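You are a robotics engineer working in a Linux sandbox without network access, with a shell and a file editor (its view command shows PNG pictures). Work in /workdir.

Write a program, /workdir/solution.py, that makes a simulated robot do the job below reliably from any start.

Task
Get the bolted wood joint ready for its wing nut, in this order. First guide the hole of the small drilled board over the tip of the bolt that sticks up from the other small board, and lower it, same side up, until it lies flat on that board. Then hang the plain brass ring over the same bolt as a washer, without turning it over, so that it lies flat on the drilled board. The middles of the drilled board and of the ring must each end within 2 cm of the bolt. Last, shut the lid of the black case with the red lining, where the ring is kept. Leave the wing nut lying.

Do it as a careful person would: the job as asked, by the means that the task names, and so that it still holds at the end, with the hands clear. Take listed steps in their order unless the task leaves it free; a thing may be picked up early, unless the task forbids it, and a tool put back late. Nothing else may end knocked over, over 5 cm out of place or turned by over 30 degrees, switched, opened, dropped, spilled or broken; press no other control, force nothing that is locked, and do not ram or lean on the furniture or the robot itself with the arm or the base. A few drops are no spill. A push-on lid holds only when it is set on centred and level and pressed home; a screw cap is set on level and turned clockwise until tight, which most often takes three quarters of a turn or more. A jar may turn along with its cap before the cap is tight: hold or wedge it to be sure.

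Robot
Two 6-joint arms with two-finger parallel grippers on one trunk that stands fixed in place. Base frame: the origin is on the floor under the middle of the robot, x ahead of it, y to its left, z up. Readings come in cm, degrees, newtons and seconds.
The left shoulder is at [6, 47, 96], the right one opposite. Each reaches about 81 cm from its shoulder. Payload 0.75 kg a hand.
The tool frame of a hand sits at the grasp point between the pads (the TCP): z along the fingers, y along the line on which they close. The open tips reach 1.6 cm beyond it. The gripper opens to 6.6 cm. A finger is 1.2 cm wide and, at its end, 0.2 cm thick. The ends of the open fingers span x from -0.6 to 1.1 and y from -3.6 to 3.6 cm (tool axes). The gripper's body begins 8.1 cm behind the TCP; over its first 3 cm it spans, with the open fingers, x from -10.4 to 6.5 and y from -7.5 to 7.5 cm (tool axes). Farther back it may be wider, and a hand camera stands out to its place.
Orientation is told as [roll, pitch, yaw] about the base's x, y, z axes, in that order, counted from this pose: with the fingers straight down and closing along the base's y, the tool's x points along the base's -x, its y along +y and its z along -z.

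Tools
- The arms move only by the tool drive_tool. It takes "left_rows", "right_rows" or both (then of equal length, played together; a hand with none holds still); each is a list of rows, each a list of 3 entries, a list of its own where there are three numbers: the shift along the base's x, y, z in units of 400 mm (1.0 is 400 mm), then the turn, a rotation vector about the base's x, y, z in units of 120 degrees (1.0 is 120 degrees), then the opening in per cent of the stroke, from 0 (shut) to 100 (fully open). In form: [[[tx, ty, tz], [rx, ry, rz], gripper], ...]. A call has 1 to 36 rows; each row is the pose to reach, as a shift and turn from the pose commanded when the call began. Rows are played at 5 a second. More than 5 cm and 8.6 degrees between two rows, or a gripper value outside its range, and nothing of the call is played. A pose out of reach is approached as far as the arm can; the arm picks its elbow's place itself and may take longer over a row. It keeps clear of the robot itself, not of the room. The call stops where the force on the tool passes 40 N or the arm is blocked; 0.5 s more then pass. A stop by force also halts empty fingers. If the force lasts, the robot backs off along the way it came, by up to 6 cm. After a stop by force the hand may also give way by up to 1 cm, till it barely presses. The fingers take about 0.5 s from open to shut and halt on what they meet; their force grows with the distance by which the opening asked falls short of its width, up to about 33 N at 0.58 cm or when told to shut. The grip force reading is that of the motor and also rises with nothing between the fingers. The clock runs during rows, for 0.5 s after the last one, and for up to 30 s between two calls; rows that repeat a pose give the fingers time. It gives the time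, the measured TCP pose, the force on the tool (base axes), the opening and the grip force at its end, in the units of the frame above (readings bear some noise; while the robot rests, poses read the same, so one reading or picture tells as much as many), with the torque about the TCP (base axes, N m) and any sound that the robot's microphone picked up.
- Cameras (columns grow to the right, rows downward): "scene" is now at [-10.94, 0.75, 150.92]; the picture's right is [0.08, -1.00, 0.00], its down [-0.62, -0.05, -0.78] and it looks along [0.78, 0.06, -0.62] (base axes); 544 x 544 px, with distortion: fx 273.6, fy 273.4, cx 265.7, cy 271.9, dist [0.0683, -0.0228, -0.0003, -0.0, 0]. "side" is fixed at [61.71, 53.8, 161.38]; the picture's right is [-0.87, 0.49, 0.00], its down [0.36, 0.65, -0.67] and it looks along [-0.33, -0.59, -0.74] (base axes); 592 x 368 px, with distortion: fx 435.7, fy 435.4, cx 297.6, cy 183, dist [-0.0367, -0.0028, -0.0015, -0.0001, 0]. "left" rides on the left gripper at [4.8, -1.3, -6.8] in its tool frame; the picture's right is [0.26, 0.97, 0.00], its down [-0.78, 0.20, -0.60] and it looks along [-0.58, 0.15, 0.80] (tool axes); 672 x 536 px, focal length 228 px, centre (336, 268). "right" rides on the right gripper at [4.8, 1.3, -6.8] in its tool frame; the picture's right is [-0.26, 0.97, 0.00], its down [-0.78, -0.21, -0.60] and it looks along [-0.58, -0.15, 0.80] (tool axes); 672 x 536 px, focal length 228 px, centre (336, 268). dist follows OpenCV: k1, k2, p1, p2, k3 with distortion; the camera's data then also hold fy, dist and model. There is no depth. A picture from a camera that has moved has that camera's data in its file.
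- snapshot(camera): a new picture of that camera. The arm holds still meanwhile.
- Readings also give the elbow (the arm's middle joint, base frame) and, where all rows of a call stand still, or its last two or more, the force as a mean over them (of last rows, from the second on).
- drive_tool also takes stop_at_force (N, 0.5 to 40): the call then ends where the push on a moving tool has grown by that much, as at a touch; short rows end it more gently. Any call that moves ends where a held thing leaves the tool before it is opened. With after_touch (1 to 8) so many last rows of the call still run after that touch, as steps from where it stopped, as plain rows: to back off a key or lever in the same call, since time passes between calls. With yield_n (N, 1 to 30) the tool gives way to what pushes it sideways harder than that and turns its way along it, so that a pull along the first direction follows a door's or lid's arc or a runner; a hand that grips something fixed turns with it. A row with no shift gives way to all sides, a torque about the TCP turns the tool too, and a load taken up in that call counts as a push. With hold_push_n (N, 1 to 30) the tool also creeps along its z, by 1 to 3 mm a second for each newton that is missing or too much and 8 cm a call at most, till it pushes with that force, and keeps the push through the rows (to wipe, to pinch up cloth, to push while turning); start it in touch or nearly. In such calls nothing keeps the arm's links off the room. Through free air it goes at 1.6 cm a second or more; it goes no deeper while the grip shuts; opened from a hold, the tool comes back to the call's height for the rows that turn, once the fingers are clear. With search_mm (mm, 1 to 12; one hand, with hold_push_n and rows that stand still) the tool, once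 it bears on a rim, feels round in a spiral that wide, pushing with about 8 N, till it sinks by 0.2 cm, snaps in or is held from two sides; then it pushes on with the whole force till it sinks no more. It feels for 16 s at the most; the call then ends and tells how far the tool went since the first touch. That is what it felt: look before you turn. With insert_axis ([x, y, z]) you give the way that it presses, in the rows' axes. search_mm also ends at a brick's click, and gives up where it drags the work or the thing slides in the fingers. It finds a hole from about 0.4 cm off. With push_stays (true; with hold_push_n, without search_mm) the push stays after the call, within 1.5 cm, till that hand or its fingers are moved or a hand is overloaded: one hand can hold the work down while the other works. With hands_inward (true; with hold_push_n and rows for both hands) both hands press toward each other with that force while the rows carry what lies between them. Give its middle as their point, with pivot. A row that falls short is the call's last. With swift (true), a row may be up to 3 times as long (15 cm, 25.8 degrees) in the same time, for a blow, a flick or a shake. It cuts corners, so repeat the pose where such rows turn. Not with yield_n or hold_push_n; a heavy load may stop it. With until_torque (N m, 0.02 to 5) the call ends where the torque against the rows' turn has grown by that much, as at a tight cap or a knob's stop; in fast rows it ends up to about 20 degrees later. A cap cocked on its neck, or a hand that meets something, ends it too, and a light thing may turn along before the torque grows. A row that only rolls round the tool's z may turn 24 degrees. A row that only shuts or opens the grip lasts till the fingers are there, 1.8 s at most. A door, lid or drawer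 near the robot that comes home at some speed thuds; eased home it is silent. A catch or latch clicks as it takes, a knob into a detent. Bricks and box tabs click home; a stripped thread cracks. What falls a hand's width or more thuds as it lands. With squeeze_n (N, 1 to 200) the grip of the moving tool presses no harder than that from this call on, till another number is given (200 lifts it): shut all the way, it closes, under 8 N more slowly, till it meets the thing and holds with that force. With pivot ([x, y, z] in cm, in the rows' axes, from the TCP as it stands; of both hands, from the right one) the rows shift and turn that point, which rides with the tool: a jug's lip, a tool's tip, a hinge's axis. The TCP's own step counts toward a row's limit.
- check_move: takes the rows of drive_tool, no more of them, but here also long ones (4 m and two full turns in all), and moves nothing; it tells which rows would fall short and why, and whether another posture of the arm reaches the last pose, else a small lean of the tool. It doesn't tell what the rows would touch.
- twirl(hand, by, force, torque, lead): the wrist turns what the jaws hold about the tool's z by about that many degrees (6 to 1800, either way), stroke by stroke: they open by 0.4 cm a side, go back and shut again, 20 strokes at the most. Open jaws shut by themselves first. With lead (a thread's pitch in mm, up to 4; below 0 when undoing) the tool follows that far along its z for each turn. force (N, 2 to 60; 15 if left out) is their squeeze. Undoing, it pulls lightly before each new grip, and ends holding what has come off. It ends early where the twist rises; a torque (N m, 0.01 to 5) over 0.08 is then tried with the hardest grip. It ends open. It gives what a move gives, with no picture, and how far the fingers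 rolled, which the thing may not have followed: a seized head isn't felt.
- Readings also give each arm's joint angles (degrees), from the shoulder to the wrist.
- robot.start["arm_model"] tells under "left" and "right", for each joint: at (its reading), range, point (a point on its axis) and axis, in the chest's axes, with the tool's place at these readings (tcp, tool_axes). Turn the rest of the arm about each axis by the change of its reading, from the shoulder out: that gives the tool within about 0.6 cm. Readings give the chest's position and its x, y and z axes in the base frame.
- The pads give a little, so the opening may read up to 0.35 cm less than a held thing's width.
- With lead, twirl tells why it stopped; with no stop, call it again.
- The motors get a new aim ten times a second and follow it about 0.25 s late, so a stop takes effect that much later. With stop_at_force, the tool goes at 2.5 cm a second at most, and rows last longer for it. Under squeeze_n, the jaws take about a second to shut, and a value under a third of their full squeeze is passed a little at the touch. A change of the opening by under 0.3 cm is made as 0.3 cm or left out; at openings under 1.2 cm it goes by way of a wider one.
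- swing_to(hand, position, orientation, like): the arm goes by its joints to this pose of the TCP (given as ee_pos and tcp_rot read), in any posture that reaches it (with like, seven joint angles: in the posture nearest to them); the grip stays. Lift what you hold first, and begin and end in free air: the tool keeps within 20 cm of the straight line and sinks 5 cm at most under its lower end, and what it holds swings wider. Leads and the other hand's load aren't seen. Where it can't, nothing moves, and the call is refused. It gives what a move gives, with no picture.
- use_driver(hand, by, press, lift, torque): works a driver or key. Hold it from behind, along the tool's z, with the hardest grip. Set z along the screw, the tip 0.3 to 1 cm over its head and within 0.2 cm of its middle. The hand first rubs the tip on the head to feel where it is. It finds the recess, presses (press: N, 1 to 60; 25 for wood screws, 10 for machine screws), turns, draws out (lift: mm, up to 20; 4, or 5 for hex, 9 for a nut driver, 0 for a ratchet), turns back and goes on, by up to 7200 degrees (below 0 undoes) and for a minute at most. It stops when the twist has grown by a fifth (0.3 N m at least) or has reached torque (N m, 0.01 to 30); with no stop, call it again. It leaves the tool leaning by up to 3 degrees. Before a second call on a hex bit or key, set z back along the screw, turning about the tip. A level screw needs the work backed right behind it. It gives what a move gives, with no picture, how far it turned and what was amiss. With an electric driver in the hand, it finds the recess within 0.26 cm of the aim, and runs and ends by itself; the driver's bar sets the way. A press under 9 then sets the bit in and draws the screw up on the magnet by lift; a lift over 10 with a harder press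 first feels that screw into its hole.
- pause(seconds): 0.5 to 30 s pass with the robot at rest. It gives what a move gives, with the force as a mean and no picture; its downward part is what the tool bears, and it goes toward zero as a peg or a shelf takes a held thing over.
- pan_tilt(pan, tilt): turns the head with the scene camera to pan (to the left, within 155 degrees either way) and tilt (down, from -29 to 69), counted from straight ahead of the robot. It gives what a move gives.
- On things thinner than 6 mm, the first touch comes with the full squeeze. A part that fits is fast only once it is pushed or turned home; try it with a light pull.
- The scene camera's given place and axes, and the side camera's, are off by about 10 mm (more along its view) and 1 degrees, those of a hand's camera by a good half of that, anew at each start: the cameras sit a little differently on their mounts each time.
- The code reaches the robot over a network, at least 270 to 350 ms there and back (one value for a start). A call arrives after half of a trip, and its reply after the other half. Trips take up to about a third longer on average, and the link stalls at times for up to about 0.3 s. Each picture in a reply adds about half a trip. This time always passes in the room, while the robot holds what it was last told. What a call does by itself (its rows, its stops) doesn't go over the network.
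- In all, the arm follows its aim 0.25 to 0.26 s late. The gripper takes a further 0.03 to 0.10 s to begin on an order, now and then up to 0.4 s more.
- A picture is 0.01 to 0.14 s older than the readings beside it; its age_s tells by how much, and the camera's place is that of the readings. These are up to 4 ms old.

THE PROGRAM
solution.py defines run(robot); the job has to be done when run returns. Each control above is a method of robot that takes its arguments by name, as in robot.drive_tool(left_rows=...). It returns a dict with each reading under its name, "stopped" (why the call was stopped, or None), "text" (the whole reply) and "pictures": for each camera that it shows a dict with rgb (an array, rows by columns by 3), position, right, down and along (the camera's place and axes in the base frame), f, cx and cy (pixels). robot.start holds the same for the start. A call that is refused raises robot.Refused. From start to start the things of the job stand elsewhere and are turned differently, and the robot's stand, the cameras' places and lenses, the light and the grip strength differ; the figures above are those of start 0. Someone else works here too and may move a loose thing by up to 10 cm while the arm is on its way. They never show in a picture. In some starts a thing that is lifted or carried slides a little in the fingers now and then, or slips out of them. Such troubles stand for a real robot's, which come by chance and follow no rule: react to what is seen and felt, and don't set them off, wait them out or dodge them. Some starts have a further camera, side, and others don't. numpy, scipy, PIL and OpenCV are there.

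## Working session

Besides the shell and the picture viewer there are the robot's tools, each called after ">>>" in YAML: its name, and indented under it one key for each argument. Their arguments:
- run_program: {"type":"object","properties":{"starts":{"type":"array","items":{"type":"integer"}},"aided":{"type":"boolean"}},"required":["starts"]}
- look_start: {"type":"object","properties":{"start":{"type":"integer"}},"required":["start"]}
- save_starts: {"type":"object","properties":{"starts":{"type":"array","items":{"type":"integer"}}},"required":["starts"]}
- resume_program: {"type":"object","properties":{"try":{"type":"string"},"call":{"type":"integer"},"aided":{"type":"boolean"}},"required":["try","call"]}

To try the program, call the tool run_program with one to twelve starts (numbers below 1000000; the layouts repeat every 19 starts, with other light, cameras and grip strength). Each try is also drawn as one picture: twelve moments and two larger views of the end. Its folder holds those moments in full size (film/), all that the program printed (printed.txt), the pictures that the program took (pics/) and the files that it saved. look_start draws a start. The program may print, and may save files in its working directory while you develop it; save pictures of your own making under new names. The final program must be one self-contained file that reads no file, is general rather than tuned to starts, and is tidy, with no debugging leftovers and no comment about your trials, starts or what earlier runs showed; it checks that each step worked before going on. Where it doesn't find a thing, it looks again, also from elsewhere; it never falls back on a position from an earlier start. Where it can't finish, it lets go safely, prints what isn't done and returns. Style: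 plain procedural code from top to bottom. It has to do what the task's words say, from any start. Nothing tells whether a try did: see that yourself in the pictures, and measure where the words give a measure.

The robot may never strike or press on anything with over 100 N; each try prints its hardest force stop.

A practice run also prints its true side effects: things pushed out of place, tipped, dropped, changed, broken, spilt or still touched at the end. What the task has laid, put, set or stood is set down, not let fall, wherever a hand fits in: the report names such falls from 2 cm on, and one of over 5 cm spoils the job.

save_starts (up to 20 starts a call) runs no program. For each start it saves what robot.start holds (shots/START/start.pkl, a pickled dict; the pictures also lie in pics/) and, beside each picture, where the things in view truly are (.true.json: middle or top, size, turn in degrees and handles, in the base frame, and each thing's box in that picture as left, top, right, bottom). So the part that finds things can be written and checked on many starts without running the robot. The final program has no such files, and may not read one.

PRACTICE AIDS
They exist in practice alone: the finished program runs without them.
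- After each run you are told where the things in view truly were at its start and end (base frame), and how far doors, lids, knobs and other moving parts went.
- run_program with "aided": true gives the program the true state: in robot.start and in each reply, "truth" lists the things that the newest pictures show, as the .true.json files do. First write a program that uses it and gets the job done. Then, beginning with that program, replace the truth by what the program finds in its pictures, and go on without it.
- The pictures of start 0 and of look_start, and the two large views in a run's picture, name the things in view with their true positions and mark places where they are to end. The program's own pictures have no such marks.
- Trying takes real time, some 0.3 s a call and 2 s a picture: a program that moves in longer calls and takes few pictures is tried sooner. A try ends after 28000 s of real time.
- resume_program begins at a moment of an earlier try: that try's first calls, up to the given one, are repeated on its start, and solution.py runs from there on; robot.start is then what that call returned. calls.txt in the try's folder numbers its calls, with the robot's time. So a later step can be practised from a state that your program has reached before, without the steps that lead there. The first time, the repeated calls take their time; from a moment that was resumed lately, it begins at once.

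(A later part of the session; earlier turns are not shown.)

```bash
cd /workdir; cat dev/p1_motion.py dev/p2_vision.py
```

```text
from types import SimpleNamespace

import cv2
import numpy as np
from scipy.ndimage import gaussian_filter1d
from scipy.optimize import least_squares
from scipy.spatial.transform import Rotation
from scipy.special import expit

UP = np.array([0.0, 0.0, 1.0])
FINGERS_DOWN = np.diag([-1.0, 1.0, -1.0])
JOINTS = [0, 1, 3, 4, 5, 6]
ARM_LENGTH, HAND_LENGTH, STROKE = 58.3, 20.0, 6.6   # shoulder to wrist with the elbow still bent, wrist to grasp point, opening
PLAY = np.array([0.11, 1.2, 0.27, 0.06, 0.06, 0.06])   # degrees by which friction holds each joint back


class Trouble(Exception):
    """A step cannot be finished."""


# ---------------------------------------------------------------- geometry

def turn(vector):
    return Rotation.from_rotvec(vector, degrees=True).as_matrix()


def turn_between(start, end):
    return Rotation.from_matrix(end @ start.T).as_rotvec(degrees=True)


def level(heading):
    return np.array([np.cos(np.radians(heading)), np.sin(np.radians(heading)), 0.0])


def bearing(vector):
    return np.degrees(np.arctan2(vector[1], vector[0]))


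def length(vector):
    return np.linalg.norm(vector, axis=-1)


def attitude(heading, lean, spin=0.0):
    """Tool axes with the fingers leaning toward heading; a spin of 180 puts the camera on top."""
    return turn(UP * heading) @ turn([0, -lean, 0]) @ FINGERS_DOWN @ turn(UP * spin)


# ---------------------------------------------------------------- arms

def make_arm(robot, name):
    model = robot.start["arm_model"][name]
    chest, axes = np.array(robot.start["chest position"]), np.array(robot.start["chest axes"])
    arm = SimpleNamespace(
        robot=robot, name=name, grip=100, slack=np.zeros(6), skew=np.eye(3), bench=80.0, held=None, heard="",
        zero=np.array(model["at"])[JOINTS], limits=np.array(model["range"])[JOINTS],
        points=np.array(model["point"])[JOINTS] @ axes + chest, axes=np.array(model["axis"])[JOINTS] @ axes,
        tcp=np.array(model["tcp"]) @ axes + chest,
        tool=Rotation.from_matrix((np.array(model["tool_axes"]) @ axes).T).as_matrix())
    arm.shoulder = arm.points[1]
    take_readings(arm, robot.start)
    return arm


def forward(arm, q):
    """Tool position, tool axes and Jacobian at the joint angles q."""
    R, shift, axes, points = np.eye(3), np.zeros(3), [], []
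    for axis, point, step in zip(arm.axes, arm.points, turn(arm.axes * (q - arm.zero)[:, None])):
        axes.append(R @ axis)
        points.append(R @ point + shift)
        shift = shift + R @ (point - step @ point)
        R = R @ step
    p = R @ arm.tcp + shift
    return p, R @ arm.tool, np.vstack([np.radians(np.cross(axes, p - np.array(points))).T, np.transpose(axes)])


def inverse(arm, p, R, q):
    """Joint angles near q for a tool pose, or None where it is out of reach."""
    for _ in range(40):
        at, axes, jacobian = forward(arm, q)
        error = np.r_[p - at, turn_between(axes, R)]
        if length(error) < 0.002:
            return q if np.all((q > arm.limits[:, 0]) & (q < arm.limits[:, 1])) else None
        step = np.linalg.solve(jacobian.T @ jacobian + 1e-5 * np.eye(6), jacobian.T @ error)
        q = q + step * min(1.0, 15 / np.abs(step).max())
    return None


def take_readings(arm, reply):
    arm.reply = reply
    arm.p = np.array(reply[arm.name + "_ee_pos"], float)
    read = Rotation.from_euler("xyz", reply[arm.name + "_tcp_rot"], degrees=True).as_matrix() @ FINGERS_DOWN
    q = np.array(reply[arm.name + "_joint angles"], float)[JOINTS]
    finer = inverse(arm, arm.p, read, q)
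    arm.q = q if finer is None or np.abs(finer - q).max() > 1 else finer
    arm.R = arm.skew @ read
    arm.opening = reply[arm.name + "_opening"]
    arm.heard += str(reply.get("heard") or "")


def play(arm, commands):
    """Drives through a list of joint commands; tells whether all of them were played."""
    here = arm.q + arm.slack
    for first in range(0, len(commands), 36):
        p0, R0, _ = forward(arm, here)
        rows = []
        for here in commands[first:first + 36]:
            p, R, _ = forward(arm, here)
            rows.append([((p - p0) / 40).tolist(), (turn_between(R0, R) / 120).tolist(), float(arm.grip)])
        take_readings(arm, arm.robot.drive_tool(**{arm.name + "_rows": rows}))
        if arm.reply["stopped"]:
            arm.slack = np.zeros(6)
            return False
    return True


def line(arm, p, R, step):
    """Joint angles along the straight way to a pose."""
    p0, R0, _ = forward(arm, arm.q)
    swing = turn_between(R0, arm.skew.T @ R)
    count = int(np.ceil(max(length(p - p0) / step, length(swing) / (2.2 * step), 1)))
    path = [arm.q]
    for share in np.arange(1, count + 1) / count:
        path.append(inverse(arm, p0 + share * (p - p0), turn(share * swing) @ R0, path[-1]))
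        if path[-1] is None:
            raise Trouble(f"the {arm.name} arm does not reach {np.round(p, 1).tolist()}")
    return path


def go(arm, p, R, step=2.0, rest=0):
    """Moves straight to a pose, leading each joint by its play; tells whether it went unhindered."""
    path = line(arm, np.array(p, float), R, step)
    slack, commands = arm.slack, []
    for before, q in zip(path, path[1:]):
        slack = np.clip(slack + 12 * (q - before), -PLAY, PLAY)
        commands.append(q + slack)
    done = play(arm, commands + commands[-1:] * rest)
    MOVES.append((arm.name, path[0], path[-1], arm.slack, slack, arm.q, len(commands), rest, done, sys._getframe(2).f_code.co_name, arm.reply["t"]))  # DEV
    if done:
        arm.slack = slack
    return done


def grip(arm, opening):
    arm.grip = opening
    play(arm, [arm.q + arm.slack] * 4)


def check_hold(arm):
    if arm.held is not None and arm.opening < 3:
        raise Trouble("the thing slipped out of the fingers")


def travel(arm, p, R, step=2.0):
    """Moves through free air, and once more where the first move ends far off."""
    for _ in range(2):
        unhindered = go(arm, p, R, step, rest=1)
        check_hold(arm)
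        if not unhindered:
            raise Trouble(f"the {arm.name} hand was stopped: {arm.reply['stopped']}")
        if length(arm.p - p) < 0.6:
            return


def within_reach(arm, p, R):
    """The point nearest to p, level with it, that the arm reaches with these tool axes."""
    wrist = p - HAND_LENGTH * R[:, 2] - arm.shoulder
    room = np.sqrt(max(ARM_LENGTH ** 2 - wrist[2] ** 2, 0))
    return p - max(length(wrist[:2]) - room, 0) * level(bearing(wrist))


def rise(arm, height, step=1.5):
    if arm.p[2] < height - 0.5:
        travel(arm, within_reach(arm, np.r_[arm.p[:2], height], arm.R), arm.R, step)


def push(arm, shift, rows=4):
    """Shifts the commanded pose, however far the tool lags behind it; tells whether it went unhindered."""
    steps = [[(shift * k / rows / 40).tolist(), [0, 0, 0], float(arm.grip)] for k in range(1, rows + 1)]
    take_readings(arm, arm.robot.drive_tool(**{arm.name + "_rows": steps}))
    return not arm.reply["stopped"]


# ---------------------------------------------------------------- pictures

def pose(at, axes):
    return SimpleNamespace(at=np.array(at, float), axes=np.array(axes, float))


def relative(thing, frame):
    return pose((thing.at - frame.at) @ frame.axes, frame.axes.T @ thing.axes)


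def attached(thing, frame):
    return pose(frame.at + frame.axes @ thing.at, frame.axes @ thing.axes)


def camera_pose(picture):
    axes = np.transpose([picture["right"], picture["down"], picture["along"]])
    return pose(picture["position"], Rotation.from_matrix(axes).as_matrix())


def snapshot(arm):
    return arm.robot.snapshot(camera=arm.name)["pictures"][arm.name]


def note_camera(arm):
    """Notes where the camera is said to sit on the hand."""
    arm.eye = arm.lens = relative(camera_pose(snapshot(arm)), pose(arm.p, arm.R))


def look(arm):
    return make_view(arm, snapshot(arm))


def hide(view, points):
    """Marks what lies behind the hull of these points as not in view."""
    hull = cv2.convexHull(project(view, points).round().astype(np.int32))
    cv2.fillConvexPoly(view.open, hull, np.nan)
    cv2.polylines(view.open, [hull], True, np.nan, 5)


def make_view(arm, picture):
    """A hand camera's picture with its corrected pose, the hand's pose and the colour maps."""
    given = camera_pose(picture)
    tool = given.axes @ arm.eye.axes.T
    hand = pose(given.at - tool @ arm.eye.at, arm.skew @ tool)
    view = attached(arm.lens, hand)
    view.picture, view.hand = picture, hand
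    view.f, view.centre = picture["f"], np.array([picture["cx"], picture["cy"]]) - 0.5
    view.rgb = np.asarray(picture["rgb"], np.float32)
    red, green, blue = np.moveaxis(cv2.GaussianBlur(view.rgb, (0, 0), 1.0) + 3, -1, 0)
    orange = (green > 0.48 * red) & ((green < 0.88 * red) | (red > 235))
    view.wood = (red > 55) & orange & (blue < 0.76 * green) & (blue > 0.3 * green)
    view.lining = (red > 25) & (green < 0.5 * red) & (green > 0.2 * red) & (blue > 0.75 * green)
    gold = np.log(green / red) + 0.5 * np.log(green / blue)
    view.gold = np.clip(gold - (np.median(gold[view.wood]) if view.wood.any() else -0.1), -0.1, 0.4) * (red > 40)
    view.golden = green > 1.35 * blue
    view.yellow = np.maximum(green - blue, 0) + 5
    view.crimson = np.maximum(view.rgb @ np.float32([1, -2, 1]), 0) + 8
    view.pale = np.maximum(view.rgb @ np.float32([-0.42, 1, 0.2]), 0) + 4
    view.steel = blue / (red + 15)
    view.open = np.ones(red.shape, np.float32)
    for side in (-1, 1):
        hide(view, hand.at + finger_corners(side, arm.opening, 7.0) @ hand.axes.T)
    return view


def project(view, points):
    seen = (points - view.at) @ view.axes
    return view.f * seen[..., :2] / np.maximum(seen[..., 2:], 0.1) + view.centre


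def on_plane(view, pixels, height):
    flat = (np.asarray(pixels, float) - view.centre) / view.f
    rays = flat @ view.axes[:, :2].T + view.axes[:, 2]
    return view.at + rays * (height - view.at[2]) / np.minimum(rays[..., 2:], -1e-3)


def sample(image, pixels):
    """Picture values at pixels; not a number outside the picture."""
    grid = pixels.astype(np.float32).reshape(len(pixels), -1, 2)
    values = cv2.remap(np.asarray(image, np.float32), grid, None, cv2.INTER_LINEAR, borderValue=(np.nan,) * 3)
    return values.reshape(pixels.shape[:-1] + image.shape[2:])


def from_above(view, image, middle, heading, size, cell):
    """The picture as a square map of the level plane through middle, its columns running along heading."""
    steps = np.arange(-size / 2, size / 2 + cell / 2, cell)
    places = middle + steps[None, :, None] * level(heading) + steps[:, None, None] * level(heading + 90)
    return sample(image, project(view, places)), places


# ---------------------------------------------------------------- outlines

def straight(start, end, outward, count):
    """An edge as rows of a point, half a step along the edge and the outward direction."""
    start, half = np.array(start, float), (np.array(end, float) - start) / (2 * count)
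    return np.array([[start + (2 * i + 1) * half, half, outward] for i in range(count)])


def circle(radius, height, count):
    out = np.array([level(angle) for angle in np.arange(count) * 360 / count])
    return np.stack([radius * out + height * UP, np.cross(UP, out) * radius * 2 / count, out], 1)


def rectangle(long, wide):
    """The two long edges and the two ends."""
    a, b = long / 2, wide / 2
    return ([straight([0.4 - a, s * b, 0], [a - 0.4, s * b, 0], [0, s, 0], 12) for s in (-1, 1)]
            + [straight([s * a, 0.4 - b, 0], [s * a, b - 0.4, 0], [s, 0, 0], 6) for s in (-1, 1)])


def finger_corners(side, opening, back):
    """Tool coordinates of a fingertip's upper and lower corner and of its two outline edges farther back."""
    upper, lower = np.array([0.76, side * opening / 2, 1.6]), np.array([-0.26, side * opening / 2, 1.6])
    return np.array([upper + back * np.array([0.206, side * 0.435, -1]), upper, lower,
                     lower + back * np.array([-0.335, side * 0.087, -1])])


def find_edges(view, image, inside, outline, reach):
    """Where the image falls off across an outline: pixels, normals, and which of them are found and in view."""
    pixels = project(view, outline[:, 0])
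    along = project(view, outline[:, 0] + outline[:, 1]) - pixels
    across = along[:, ::-1] * [-1, 1] / np.maximum(length(along), 1e-6)[:, None]
    across *= np.sign(np.sum((project(view, outline[:, 0] + 0.1 * outline[:, 2]) - pixels) * across, 1))[:, None]
    offsets = np.arange(-reach - 3.5, reach + 3.6, 0.5)
    lines = pixels[:, None] + offsets[:, None] * across[:, None]
    profile = sample(image, lines[:, :, None] + np.linspace(-1, 1, 7)[:, None] * along[:, None, None]).mean(2)
    fall = np.nan_to_num(-6 * gaussian_filter1d(profile, 1.8, order=1, truncate=3))
    allowed = sample(inside, lines - 2.5 * across[:, None]) > 0.5
    best = (fall * allowed * np.exp(-0.5 * (offsets / reach) ** 2))[:, 7:-7].argmax(1) + 7
    rows = np.arange(len(pixels))
    before, peak, after = (fall[rows, best + k] for k in (-1, 0, 1))
    shift = offsets[best] + 0.25 * np.clip((before - after) / np.minimum(before - 2 * peak + after, -1e-6), -2, 2)
    found = allowed[rows, best] & (peak > 0.07 * np.nan_to_num(profile[rows, best - 4]))
    shown = np.isfinite(profile[:, len(offsets) // 2 - 5:len(offsets) // 2 + 6]).all(1)
    return pixels + shift[:, None] * across, across, found & shown, shown


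def fit(view, guess, parts, give, reaches=(8, 5, 3, 2)):
    """Moves a pose, within give (cm and degrees, in its own axes), till each part's outline lies on edges of its image."""
    def placed(x):
        return attached(pose(x[:3], turn(x[3:])), guess)

    def misfit(x, points, pixels, across):
        thing = placed(x)
        return np.r_[np.sum((project(view, thing.at + points @ thing.axes.T) - pixels) * across, 1), 0.5 * x / give]

    x = np.zeros(6)
    for reach in reaches:
        thing, columns = placed(x), []
        for number, (image, inside, outline) in enumerate(parts):
            world = outline @ thing.axes.T + [thing.at, 0 * UP, 0 * UP]
            columns.append((outline[:, 0], *find_edges(view, image, inside, world, reach), [number] * len(outline)))
        points, pixels, across, found, shown, part = (np.concatenate(column) for column in zip(*columns))
        for _ in range(4):
            error = misfit(x, points, pixels, across)
            slope = np.transpose([misfit(x + step, points, pixels, across) - error for step in 1e-4 * np.eye(6)]) / 1e-4
            weight = np.r_[found / (1 + (error[:-6] / (0.25 * reach)) ** 2), np.ones(6)]
            x = x - np.linalg.solve(slope.T * weight @ slope, slope.T @ (weight * error))
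    thing = placed(x)
    agrees = found & (np.abs(misfit(x, points, pixels, across)[:-6]) < 1.3)
    thing.shown = np.bincount(part, shown) / np.bincount(part)
    thing.match = np.bincount(part, agrees) / np.maximum(np.bincount(part, shown), 1)
    thing.dbg = pixels, agrees, found  # DEV
    return thing


def find_lens(arm, views):
    """Measures how the camera really sits on the hand from the outlines of the open fingers."""
    view = views[-1]
    red = np.max([cv2.GaussianBlur(each.rgb[..., 0], (0, 0), 0.6) for each in views], 0)
    dark = 280 - red
    edges = []
    for side in (-1, 1):
        a, b, c, d = finger_corners(side, arm.opening, 3.0)
        edges += [straight(a, b, [1, 0, 0.5], 9), straight(b, c, [0, -side, 0], 4), straight(c, d, [0, -side, 0], 9)]
    outline = np.vstack(edges)
    steps = np.arange(-2.4, 2.41, 0.15)
    shifts = np.stack(np.meshgrid(steps, steps, steps[::2]), -1).reshape(-1, 1, 3)
    within, beyond = (sample(dark, project(view, view.hand.at + (shifts + points) @ view.hand.axes.T))
                      for points in (outline[:, 0] - 0.17 * outline[:, 2], outline[:, 0] + 0.17 * outline[:, 2]))
    best = shifts[np.nan_to_num(np.clip(within - beyond, -40, 40)).sum(1).argmax(), 0]
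    hand = fit(view, pose(view.hand.at + view.hand.axes @ best, view.hand.axes), [(dark, red < 95, outline)],
               [1, 1, 1, 0.3, 0.3, 0.3])
    arm.lens = relative(view, hand)
    return hand


def track_grain(first, second, height):
    """Pixels of the same spots of wood grain in two views."""
    middle = np.r_[on_plane(first, first.centre - [0, 90], height)[:2], height]
    cell, maps, masks = (first.at[2] - height) / first.f, [], []
    for view in (first, second):
        grey = np.log(view.rgb.sum(2) + 10)
        grain = np.dstack([grey - cv2.GaussianBlur(grey, (0, 0), 4), view.wood, view.open])
        flat, places = from_above(view, grain, middle, 0, 400 * cell, cell)
        maps.append(np.clip(128 + 900 * np.nan_to_num(flat[..., 0]), 0, 255).astype(np.uint8))
        masks.append(cv2.erode(np.uint8(flat[..., 1] * flat[..., 2] > 0.5), np.ones((17, 17))))
    spots = cv2.goodFeaturesToTrack(maps[0], 400, 0.01, 8, mask=masks[0] & masks[1], blockSize=9)
    if spots is None:
        return np.zeros((2, 0, 2))
    moved = cv2.calcOpticalFlowPyrLK(maps[0], maps[1], spots, None, winSize=(19, 19), maxLevel=2)[0]
    back = cv2.calcOpticalFlowPyrLK(maps[1], maps[0], moved, None, winSize=(19, 19), maxLevel=2)[0]
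    sure = length(back - spots)[:, 0] < 0.4
    return np.array([project(view, places[0, 0] + cell * np.c_[each[sure, 0], np.zeros(sure.sum())])
                     for view, each in ((first, spots), (second, moved))])


def find_skew(arm, views):
    """Measures how the hand is really turned, and the bench's height, from how the grain shifts between views."""
    pairs = [(a, b, *track_grain(a, b, arm.bench)) for a, b in zip(views, views[1:] + views[:1])]

    def misfit(x):
        errors = [0.2 * x[:4], x[4:] * np.tile([8, 8, 8, 3, 3, 3], len(pairs))]
        for (a, b, here, there), wobble in zip(pairs, x[4:].reshape(-1, 6)):
            a = SimpleNamespace(at=a.at, axes=turn(x[:3]) @ a.axes, f=a.f, centre=a.centre)
            b = SimpleNamespace(at=b.at + wobble[:3], axes=turn(x[:3] + wobble[3:]) @ b.axes, f=b.f, centre=b.centre)
            errors.append((project(b, on_plane(a, here, arm.bench + x[3])) - there).ravel())
        return np.concatenate(errors)

    x = np.zeros(4 + 6 * len(pairs))
    for scale in (6.0, 2.0, 0.7, 0.3):
        x = least_squares(misfit, x, loss="cauchy", f_scale=scale, max_nfev=25).x
    arm.skew, arm.bench = turn(x[:3]) @ arm.skew, arm.bench + x[3]
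    arm.R = turn(x[:3]) @ arm.R
    return np.sum(np.abs(misfit(x)[len(x):]) < 0.5) // 2, len(misfit(x)) // 2
```

```bash
cd /workdir; cat dev/p3_things.py
```

```text
# ---------------------------------------------------------------- the things of the job

DRILLED_LENGTH, BOLTED_LENGTH, BOARD_WIDTH, BOARD_THICKNESS = 14.0, 16.0, 5.0, 1.9
HOLE_RADIUS, BOLT_RADIUS, BOLT_HEIGHT = 0.5, 0.4, 4.3
RING_RADIUS, RING_BORE, RING_THICKNESS = 2.53, 1.75, 0.8
CASE_LENGTH, CASE_WIDTH, CASE_HEIGHT = 19.8, 14.8, 5.0   # measured over the lining
LID_LENGTH, LID_DEPTH, LID_OPEN = 15.4, 2.3, 104.0
LYING, PROPPED = [1.5, 1.5, 1, 0.7, 0.7, 5], [1.5, 1.5, 2, 6, 10, 5]   # how far a first guess of a pose may be off


def board_guesses(view, long, height):
    """The poses at which a pale wooden rectangle stands out best on the level plane at this height."""
    cell = 0.25
    a, b = round(long / 2 / cell), round(BOARD_WIDTH / 2 / cell)
    middle = np.r_[on_plane(view, view.centre - [0, 90], height)[:2], height]
    size = np.clip(2.6 * (view.at[2] - height), 2.5 * long, 64)
    maps = np.dstack([np.log(cv2.GaussianBlur(view.pale, (0, 0), 0.8)), view.wood]) * view.open[..., None]
    found = []
    for heading in range(0, 180, 4):
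        flat, places = from_above(view, maps, middle, heading, size, cell)
        score = -1.5 * cv2.blur(np.nan_to_num(1 - flat[..., 1]), (2 * a - 3, 2 * b - 3))
        for axis, reach, box, weight in ((0, b, (2 * a, 1), 0.3), (1, a, (1, 2 * b), 0.2)):
            for side in (-1, 1):
                within, beyond = np.roll(flat, side, axis), np.roll(flat, -2 * side, axis)
                step = np.nan_to_num(np.clip((within[..., 0] - beyond[..., 0]) / 0.25, -1, 1) * within[..., 1])
                score += weight * np.roll(cv2.blur(step, box), -side * reach, axis)
        peaks = (score == cv2.dilate(score, np.ones((9, 9)))) & (score > 0.3)
        found += [(value, heading, place) for value, place in zip(score[peaks], places[peaks])]
    guesses = []
    for _, heading, place in sorted(found, key=lambda each: -each[0]):
        if all(length(place - other.at) > 1.2 for other in guesses):
            guesses.append(pose(place, turn(UP * heading)))
    return guesses[:5]


def find_mark(view, near, bolt):
    """The spot near a place where a grey bolt of this height, or else a dark hole, stands out most, and by how much."""
    spots = near + np.mgrid[-2.5:2.55:0.1, -2.5:2.55:0.1, 0:1].reshape(3, -1).T
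    image = (np.minimum(view.steel, 0.8) if bolt else -np.log(view.rgb[..., 0] + 10)) * view.open

    def mean(points):
        return sample(image, project(view, spots[:, None] + np.vstack(points))).mean(1)

    if bolt:
        toward = level(bearing(view.at - near))
        aside, shank = np.cross(UP, toward), np.linspace(0, bolt, 7)[:, None] * UP
        flanks = [mean([shank + side * aside, 0.7 * toward, shank[-1] - 0.7 * toward]) for side in (-0.7, 0.7)]
        contrast = mean([shank - 0.2 * aside, shank + 0.2 * aside, 0.25 * toward, shank[-1] - 0.25 * toward]) - np.max(flanks, 0)
    else:
        contrast = mean(circle(0.25, 0, 8)[:, 0]) - mean(circle(0.8, 0, 8)[:, 0])
    contrast = np.nan_to_num(contrast)
    return spots[contrast.argmax()], contrast.max()


def fit_board(view, guess, long, give=LYING, hole=False):
    """Fits the edges of a board's top, and on request its hole."""
    parts = [(view.pale * view.open, view.wood, edge) for edge in rectangle(long, BOARD_WIDTH)]
    if hole:
        dark = (300 - view.rgb[..., 0]) * view.open
        parts.append((dark, dark > 0, circle(HOLE_RADIUS, 0, 12)))
    near = length(guess.at - view.at) < 13
    return fit(view, guess, parts, give, (14, 8, 5, 3, 2) if near else (7, 5, 3, 2))


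def slant(thing):
    """The turn that has tilted a thing out of the level."""
    return np.degrees(np.cross(UP, thing.axes[:, 2]))


def agreement(board):
    return board.match[:4] @ board.shown[:4] / max(board.shown[:4].sum(), 1)


def find_board(view, long, bolt, height, last=None):
    """The board near its last pose, or else anywhere in the view, its top at this height; None if it is not seen."""
    def candidates():
        if last is not None:
            yield pose(last.at, last.axes)
        yield from board_guesses(view, long, height)

    for guess in candidates():
        guess.at, contrast = find_mark(view, guess.at, bolt)
        if contrast < (0.06 if bolt else 1.0):
            continue
        board = fit_board(view, guess, long, hole=not bolt)
        board.axes = turn(UP * bearing(board.axes[:, 0]))
        if not bolt:
            tilted = fit_board(view, pose(board.at, guess.axes), long, PROPPED, hole=True)
            log("    tilted", tilted.at, slant(tilted), tilted.match)  # DEV
            if length(slant(tilted)) > 5 and agreement(tilted) > 0.8:
                board = tilted
        board.bolt, board.mark = bolt, guess.at
        log("    board", long, bolt, board.at, round(board.at[2] - height, 2), board.match, board.shown, float(contrast))  # DEV
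        in_view = board.shown[:2].max() > 0.6 and board.shown[2:4].max() > 0.6
        lost_edges = np.sum((board.match[:4] < 0.4) & (board.shown[:4] > 0.4))
        if in_view and agreement(board) > 0.72 and lost_edges <= (0 if bolt else 1) and abs(board.at[2] - height) < 1.1:
            return board
    return None


def find_tip(view, board, gap):
    """How far the bolt's tip, a dark disc seen through the held board, lies aside of the hole; None if it is not seen."""
    local = SimpleNamespace(f=view.f, centre=view.centre, **vars(relative(view, board)))
    pixels = project(view, board.at).round() + np.mgrid[-24:25, -24:25].reshape(2, -1).T
    pixels = pixels[length(on_plane(local, pixels, 0)) < HOLE_RADIUS + 0.1]
    top, bottom, below = (on_plane(local, pixels, -depth)[:, :2] for depth in (0, BOARD_THICKNESS, BOARD_THICKNESS + gap))
    shade = np.sqrt(np.nan_to_num(sample(view.rgb[..., 0], pixels)) + 1)

    def explain(x):
        hole = expit((HOLE_RADIUS - length(top - x[:2])) / 0.02)
        through = hole * expit((HOLE_RADIUS - length(bottom - x[:2])) / 0.025)
        tip = through * expit((BOLT_RADIUS - length(below - x[:2] - x[2:])) / 0.025)
        regions = np.c_[1 - hole, hole - through, through - tip, tip]
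        shades = np.linalg.solve(regions.T @ regions + 0.01 * np.eye(4), regions.T @ shade)
        return (regions @ shades - shade) / shade.mean(), shades, tip.sum()

    def cost(x):
        error, shades, area = explain(x)
        return error @ error if shades[3] < shades[2] and area > 8 else np.inf

    steps = np.arange(-0.9, 0.91, 0.075)
    x = min((np.array([0, 0, a, b]) for a in steps for b in steps), key=cost)
    x = least_squares(lambda x: np.r_[explain(x)[0], 10 * x[:2]], x, x_scale=0.05, max_nfev=20).x
    _, (face, _, wood, tip), area = explain(x)
    log("    tip", x, face ** 2, wood ** 2, tip ** 2, area)  # DEV
    return board.axes @ np.r_[x[2:], -gap] * [1, 1, 0] if tip < 0.68 * min(face, wood) and area > 12 else None


def ring_guess(view, height):
    """The pose at which a golden ring stands out best on the level plane at this height."""
    cell = 0.15
    middle = np.r_[on_plane(view, view.centre - [0, 90], height)[:2], height]
    flat, places = from_above(view, view.gold * view.open, middle, 0, np.clip(2.6 * (view.at[2] - height), 24, 64), cell)
    flat = np.clip(np.nan_to_num(flat), 0, 0.2)
    radius = length(np.mgrid[-25:26, -25:26].T * cell)
    bands = [(radius > low) & (radius < high) for low, high in ((RING_BORE + 0.1, RING_RADIUS - 0.1), (0.9, 1.5), (2.9, 3.5))]
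    score = cv2.filter2D(flat, -1, sum(weight * band / band.sum() for weight, band in zip((1, -0.6, -0.6), bands)))
    return pose(places.reshape(-1, 3)[score.argmax()], np.eye(3))


def fit_ring(view, guess, give=(1.5, 1.5, 1, 0.7, 0.7, 0.01)):
    """Fits the ring's outer edge, by its yellow against the lining and by its gold against wood."""
    around = np.nan_to_num(sample(view.lining, project(view, guess.at + circle(RING_RADIUS + 0.7, 0, 24)[:, 0])))
    image = view.yellow if around.mean() > 0.3 else np.clip(view.gold, -0.03, 0.15) + 0.2
    return fit(view, guess, [(image * view.open, view.golden, circle(RING_RADIUS, 0, 42))], give)


def find_ring(view, heights, last=None):
    """The ring near its last pose, or else anywhere at one of these heights; None if it is not seen."""
    guesses = ([] if last is None else [last]) + [ring_guess(view, height) for height in heights]
    rings = [fit_ring(view, guess) for guess in guesses]
    log("    ring", [(r.at, round(float(r.match[0]), 2), round(float(r.shown[0]), 2)) for r in rings])  # DEV
    ring = max(rings, key=lambda each: each.match[0] * (each.shown[0] > 0.6))
    return ring if ring.match[0] > 0.55 and ring.shown[0] > 0.6 else None


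def lining_seen(view, height):
    """The middle of the dark red in view, laid on the level plane at this height; None if there is little of it."""
    places = on_plane(view, np.argwhere(cv2.erode(np.uint8(view.lining), np.ones((3, 3))))[:, ::-1], height)
    places = places[length(places - view.at) < 60]
    return np.median(places, 0) if len(places) > 800 else None


def case_guesses(view, height):
    """Poses of the case's rim that share a corner with a patch of lining."""
    mask = cv2.morphologyEx(cv2.medianBlur(np.uint8(view.lining), 3), cv2.MORPH_CLOSE, np.ones((3, 3)))
    guesses = []
    for contour in sorted(cv2.findContours(mask, cv2.RETR_EXTERNAL, cv2.CHAIN_APPROX_SIMPLE)[0], key=cv2.contourArea)[-2:]:
        patch = on_plane(view, cv2.convexHull(contour)[:, 0], height)
        sides = np.roll(patch, 1, 0) - patch
        for side in sides[np.argsort(-length(sides))[:3]]:
            for axes in (turn(UP * bearing(side)), turn(UP * (bearing(side) + 90))):
                low, high = (patch @ axes).min(0), (patch @ axes).max(0)
                spare = [CASE_LENGTH, CASE_WIDTH, 0] - (high - low)
                for corner in ([1, 1, 0], [1, -1, 0], [-1, 1, 0], [-1, -1, 0]):
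                    at = axes @ ((low + high + spare * corner) / 2)
                    known = any(length(at - each.at) < 0.8 and abs(each.axes[:, 0] @ axes[:, 0]) > 0.995 for each in guesses)
                    if -2.5 < spare.min() and spare.max() < 8 and not known:
                        guesses.append(pose(at, axes))
    return guesses


def find_case(view, height, last=None):
    """The rim of the open case near its last pose, or else anywhere in the view; None if it is not seen."""
    crimson = view.crimson * view.open
    outline = np.vstack(rectangle(CASE_LENGTH, CASE_WIDTH))
    for guess in ([] if last is None else [last]) + case_guesses(view, height):
        case = fit(view, guess, [(crimson, crimson > 25, outline)], [1.5, 1.5, 1.5, 3, 3, 5], (10, 6, 3, 2))
        log("    case", case.at, np.array(case.match), np.array(case.shown))  # DEV
        if case.match[0] > 0.9 and case.shown[0] > 0.6:
            return case
    return None


def stands_open(view, case):
    """Whether the lining shows within the case's rim."""
    spots = np.mgrid[-9:9.1:0.5, -6.5:6.6:0.5, 0:1].reshape(3, -1).T
    return np.nan_to_num(sample(view.lining, project(view, case.at + spots @ case.axes.T))).mean() > 0.15
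```

```bash
cd /workdir; cat dev/p4_task.py | sed -n 1,290p
```

```text
# ---------------------------------------------------------------- looking round and handling

LEAN = 30.0   # with this lean the hand's camera looks straight down past the fingertips
OVERHEAD = attitude(0, LEAN, 180)
SURVEY = [(38, 14), (44, 16), (42, 20)]
LOOKOUTS = [(31, 16), (38, 14), (30, 6), (44, 16), (32, 26), (38, 4), (46, 26), (46, 6)]
STANDPOINTS = [(10, 5), (30, 7), (0, 8)]   # from where the joint is checked: degrees round it, cm back from it


def set_up(left, scene):
    """Clears the view, turns the left hand's camera to the top, measures how it sits and looks for the boards."""
    travel(scene.right, [22, -30, 116], attitude(0, 0))
    note_camera(scene.right)
    travel(left, [34, 14, 110], attitude(0, 10, 90))
    travel(left, [36, 12, 105], OVERHEAD)
    note_camera(left)
    pictures = []
    for spot in SURVEY:
        travel(left, [*spot, left.bench + 20], OVERHEAD)
        pictures.append(snapshot(left))
    find_lens(left, [make_view(left, picture) for picture in pictures])
    for _ in range(2):
        n = find_skew(left, [make_view(left, picture) for picture in pictures])
    log("skew", n, turn_between(np.eye(3), left.skew), left.bench, left.lens.at)  # DEV
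    for picture in pictures[::-1]:
        view = make_view(left, picture)
        scene.drilled = scene.drilled or see_drilled(left, view)
        scene.bolted = scene.bolted or see_bolted(left, view)


def search(arm, find, name):
    """Looks for a thing from where the hand is, then from each lookout."""
    thing = find(look(arm))
    for spot in LOOKOUTS:
        if thing is not None:
            return thing
        rise(arm, arm.bench + 20)
        travel(arm, [*spot, arm.bench + 20], OVERHEAD)
        thing = find(look(arm))
    if thing is None:
        raise Trouble(f"{name} was not found")
    return thing


def least_heading(arm, p):
    """The heading farthest to the right that the wrist allows at p with the camera on top."""
    return bearing(p - arm.shoulder) + 12


def lean_for(arm, places):
    """The lean with which the arm reaches out to all these places."""
    beyond = max(length((p - arm.shoulder)[:2]) for p in places) - ARM_LENGTH
    return max(LEAN, np.degrees(np.arcsin(np.clip(beyond / HAND_LENGTH, 0, 0.8))))


def close_in(arm, thing, grasp, follow, heights):
    """Comes down on a thing by stages, looking after each, and starts over where it has been moved."""
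    stage, tolerance = 0, 0.2
    for _ in range(20):
        aim = grasp(thing)
        travel(arm, aim.at + heights[stage] * UP, aim.axes, step=2.0 if heights[stage] > 3 else 0.8)
        before, thing = thing, follow(look(arm), thing)
        if thing is None:
            break
        off = grasp(thing).at + heights[stage] * UP - arm.p
        log("  close", heights[stage], thing.at, np.degrees(thing.axes[:2, 2]), off)  # DEV
        if length(thing.at - before.at) > 1.5:
            rise(arm, aim.at[2] + heights[0])
            stage = 0
        elif stage < len(heights) - 1:
            stage += length(off[:2]) < 0.4 + 0.3 * heights[stage + 1]
        elif np.abs(off).max() < tolerance:
            return thing
        else:
            tolerance = min(tolerance + 0.05, 0.45)
    raise Trouble("the hand could not close in")


def take(arm, thing, width):
    """Shuts the fingers on a thing of this width and notes how it sits in the hand."""
    arm.origin = pose(arm.p, arm.R)
    grip(arm, 0)
    log("  grip", arm.opening)  # DEV
    if abs(arm.opening - width) > 0.4:
        raise Trouble("the grasp missed")
    across = -arm.origin.axes[:, 1]
    ahead = np.cross(across, thing.axes[:, 2])
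    ahead /= length(ahead)
    arm.held = relative(pose(thing.at, np.c_[ahead, across, np.cross(ahead, across)]), arm.origin)
    arm.held.at[1] = 0.0


def carry(arm, at, heading, step=2.0):
    """Brings the held thing, level, to a place and heading."""
    R = turn(UP * heading) @ arm.held.axes.T
    travel(arm, at - R @ arm.held.at, R, step)


def sink(arm, at, heading, step):
    """Lets the held thing down toward a place; tells by how much it stays above it."""
    R = turn(UP * heading) @ arm.held.axes.T
    go(arm, at - R @ arm.held.at, R, step, rest=1)
    check_hold(arm)
    return (arm.p + arm.R @ arm.held.at - at)[2]


def set_down(arm, at, heading):
    """Lowers the held thing till it bears lightly at this place, and lets go of it."""
    for allowed in (0.7, 1.3):
        above = sink(arm, at - 0.4 * UP, heading, 0.4) - 0.4
        log("  lower", above, dev_offset())  # DEV
        if above < allowed:
            look(arm)  # DEV
            return release(arm)
    raise Trouble("the thing did not go down")


def release(arm):
    """Opens the fingers a little, lifts them off the thing and rises clear."""
    grip(arm, min(100, 100 * (arm.opening + 1.6) / STROKE))
    arm.held = None
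    rise(arm, arm.p[2] + 2.5, step=0.6)
    arm.grip = 100
    rise(arm, max(arm.p[2] + 1, arm.bench + 14))


def let_go(arm):
    """Sets what the hand holds back where it was taken, opens the fingers and rises clear."""
    try:
        if arm.held is not None and arm.opening > 3:
            height = max(arm.bench + 10, arm.origin.at[2] + 3)
            rise(arm, height, step=1.0)
            travel(arm, np.r_[arm.origin.at[:2], height], arm.origin.axes)
            go(arm, arm.origin.at, arm.origin.axes, step=0.8, rest=1)
    finally:
        release(arm)


def works(action, arm, *arguments):
    """Tells whether an action ends without trouble."""
    try:
        action(arm, *arguments)
    except (Trouble, arm.robot.Refused) as trouble:
        print(f"{action.__name__}: {trouble}")
        look(LEFT[-1])  # DEV
        log("TROUBLE", action.__name__, trouble, arm.reply["t"], arm.p, arm.opening, arm.heard, truth("drilled board"), truth("brass ring"))  # DEV
        return False
    return True


def achieve(step, check, arm, scene):
    """Does a step till its check passes; after trouble it lets go and begins again, a few times."""
    for _ in range(6):
        if not works(step, arm, scene):
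            works(let_go, arm)
        if works(check, arm, scene):
            return True
    return False


# ---------------------------------------------------------------- the drilled board

def see_drilled(arm, view, last=None):
    return find_board(view, DRILLED_LENGTH, 0, arm.bench + BOARD_THICKNESS, last)


def see_propped(arm, view, last=None):
    return find_board(view, DRILLED_LENGTH, 0, arm.bench + 1.75 * BOARD_THICKNESS, last)


def see_bolted(arm, view, last=None):
    return find_board(view, BOLTED_LENGTH, BOLT_HEIGHT, arm.bench + BOARD_THICKNESS, last)


def see_joint(arm, view, last=None):
    return find_board(view, DRILLED_LENGTH, BOLT_HEIGHT - BOARD_THICKNESS, arm.bench + 2 * BOARD_THICKNESS, last)


def look_past_board(arm):
    """Looks, follows the board's slides in the fingers and masks it."""
    view = look(arm)
    board = fit_board(view, attached(arm.held, view.hand), DRILLED_LENGTH, [1, 0.1, 1, 0.1, 3, 0.1], hole=True)
    log("    held", relative(board, view.hand).at, np.degrees(board.axes[:2, 2]), np.array(board.match))  # DEV
    if agreement(board) > 0.55:
        arm.held = relative(board, view.hand)
    board = attached(arm.held, view.hand)
    corners = np.array([[a * DRILLED_LENGTH / 2, b * BOARD_WIDTH / 2, 0] for a in (-1, 1) for b in (-1, 1)])
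    hide(view, board.at + corners @ board.axes.T)
    return view


def take_board(arm, board, bolted):
    """Grasps the drilled board across its middle, the camera over the hole."""
    def grasp(board):
        least = least_heading(arm, board.at)
        heading = max(least, (bearing(board.axes[:, 0]) - least + 25) % 180 + least - 25)
        lean = min(lean_for(arm, [board.at, bolted.at]), 40)
        ahead = np.clip((attitude(0, lean, 180) @ arm.lens.at)[0], -0.6, 0.9)
        return attached(pose(-ahead * level(heading), attitude(heading, lean, 180)), pose(board.at, turn(slant(board))))

    def follow(view, last):
        return see_drilled(arm, view, last) or see_propped(arm, view, last)

    board = close_in(arm, board, grasp, follow, (11, 5, 2.2, 0))
    if length(slant(board)) < 1 and board.at[2] < arm.bench + 1.55 * BOARD_THICKNESS:
        arm.bench = board.at[2] - BOARD_THICKNESS
    take(arm, board, BOARD_WIDTH)
    look_past_board(arm)


def clear_heading(arm, view, bolted):
    """The heading, within reach, at which the held board has most room beyond the bolt."""
    least = least_heading(arm, bolted.at)
    above = np.r_[bolted.at[:2], arm.p[2]]
    clutter = (~view.wood | (view.gold > 0.12)) * view.open
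    spots = np.array([[a, b, 0] for a in np.arange(4, 8.6, 0.25) for b in np.arange(-3.75, 3.8, 0.25)])

    def crowding(heading):
        covered = np.nan_to_num(sample(clutter, project(view, bolted.at + spots @ turn(UP * heading).T)))
        short = length(above - within_reach(arm, above, turn(UP * heading) @ arm.held.axes.T))
        return covered.mean() + 0.001 * abs(heading - least - 15) + short

    return min(least + np.arange(0, 90, 5), key=crowding)


def sight_from_side(arm, thing, see, look_past, height):
    """Finds a board again from beside it, where the held thing does not hide it; gives it and the view."""
    for shift in ([-2, 13, 0], [-2, 13, 0], [-7, 13, 2], [-7, 7, 7], [-2, 17, 7], [-2, 13, 0]):
        spot = np.r_[thing.at[:2], height] + shift
        carry(arm, spot, max(-10, least_heading(arm, spot)))
        view = look_past(arm)
        found = see(arm, view, thing)
        if found is not None and length(found.at - thing.at) < 3:
            return found, view
        thing = found or thing
    raise Trouble("the bolt was lost from sight")


def hover(arm, tip, gap, heading):
    """Holds the hole this far over the tip's supposed place; gives the tip as seen through it and how far off it is."""
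    carry(arm, tip + (BOARD_THICKNESS + gap) * UP, heading, step=2.0 if gap > 1.2 else 0.5)
    view = look_past_board(arm)
    board = attached(arm.held, view.hand)
    mouth = board.at - BOARD_THICKNESS * board.axes[:, 2]
    aside = find_tip(view, board, max(mouth[2] - tip[2], 0))
    log("  hover", gap, mouth - tip, aside, dev_offset())  # DEV
    return (None, np.inf) if aside is None else (np.r_[(mouth + aside)[:2], tip[2]], length(aside))


def spot_tip(arm, guess, heading):
    """Peers through the hole at and round the tip's supposed place; gives its true place, or None."""
    sight = turn(UP * heading) @ relative(arm.lens, arm.held).at
    middle = guess + sight * [1, 1, 0] * (BOARD_THICKNESS / 2 + 2.0) / sight[2]
    for shift in [0 * UP] + [0.8 * level(heading + angle) for angle in (90, 180, 270, 0)]:
        tip, _ = hover(arm, middle + shift, 2.0, heading)
        if tip is not None:
            return tip
    return None


def thread(arm, guess, heading):
    """Lines the hole up with the bolt's tip on the way down and sinks it on; gives the tip's place, or None."""
    for _ in range(12):
        tip = spot_tip(arm, guess, heading)
        if tip is None:
            return None
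        for gap in (1.1, 0.85, 0.65, 0.5):
            guess = tip
            tip, off = hover(arm, guess, gap, heading)
            if tip is None or off < 0.15:
                break
        if off < 0.15 and all(sink(arm, tip + (BOARD_THICKNESS - depth) * UP, heading, 0.25) < 0.45 for depth in (0.7, 1.5)):
            return tip
    raise Trouble("the hole did not go over the bolt")


def mount_board(arm, scene):
    """Puts the drilled board over the bolt."""
    scene.bolted = scene.bolted or search(arm, lambda view: see_bolted(arm, view), "the board with the bolt")
    scene.drilled = scene.drilled or search(arm, lambda view: see_drilled(arm, view), "the drilled board")
    take_board(arm, scene.drilled, scene.bolted)
    top = arm.bench + BOARD_THICKNESS
    height = top + BOLT_HEIGHT + BOARD_THICKNESS + 2.1
    rise(arm, height)
    for _ in range(4):
        last, scene.bolted = scene.bolted, None
        scene.bolted, view = sight_from_side(arm, last, see_bolted, look_past_board, height)
        heading = clear_heading(arm, view, scene.bolted)
```

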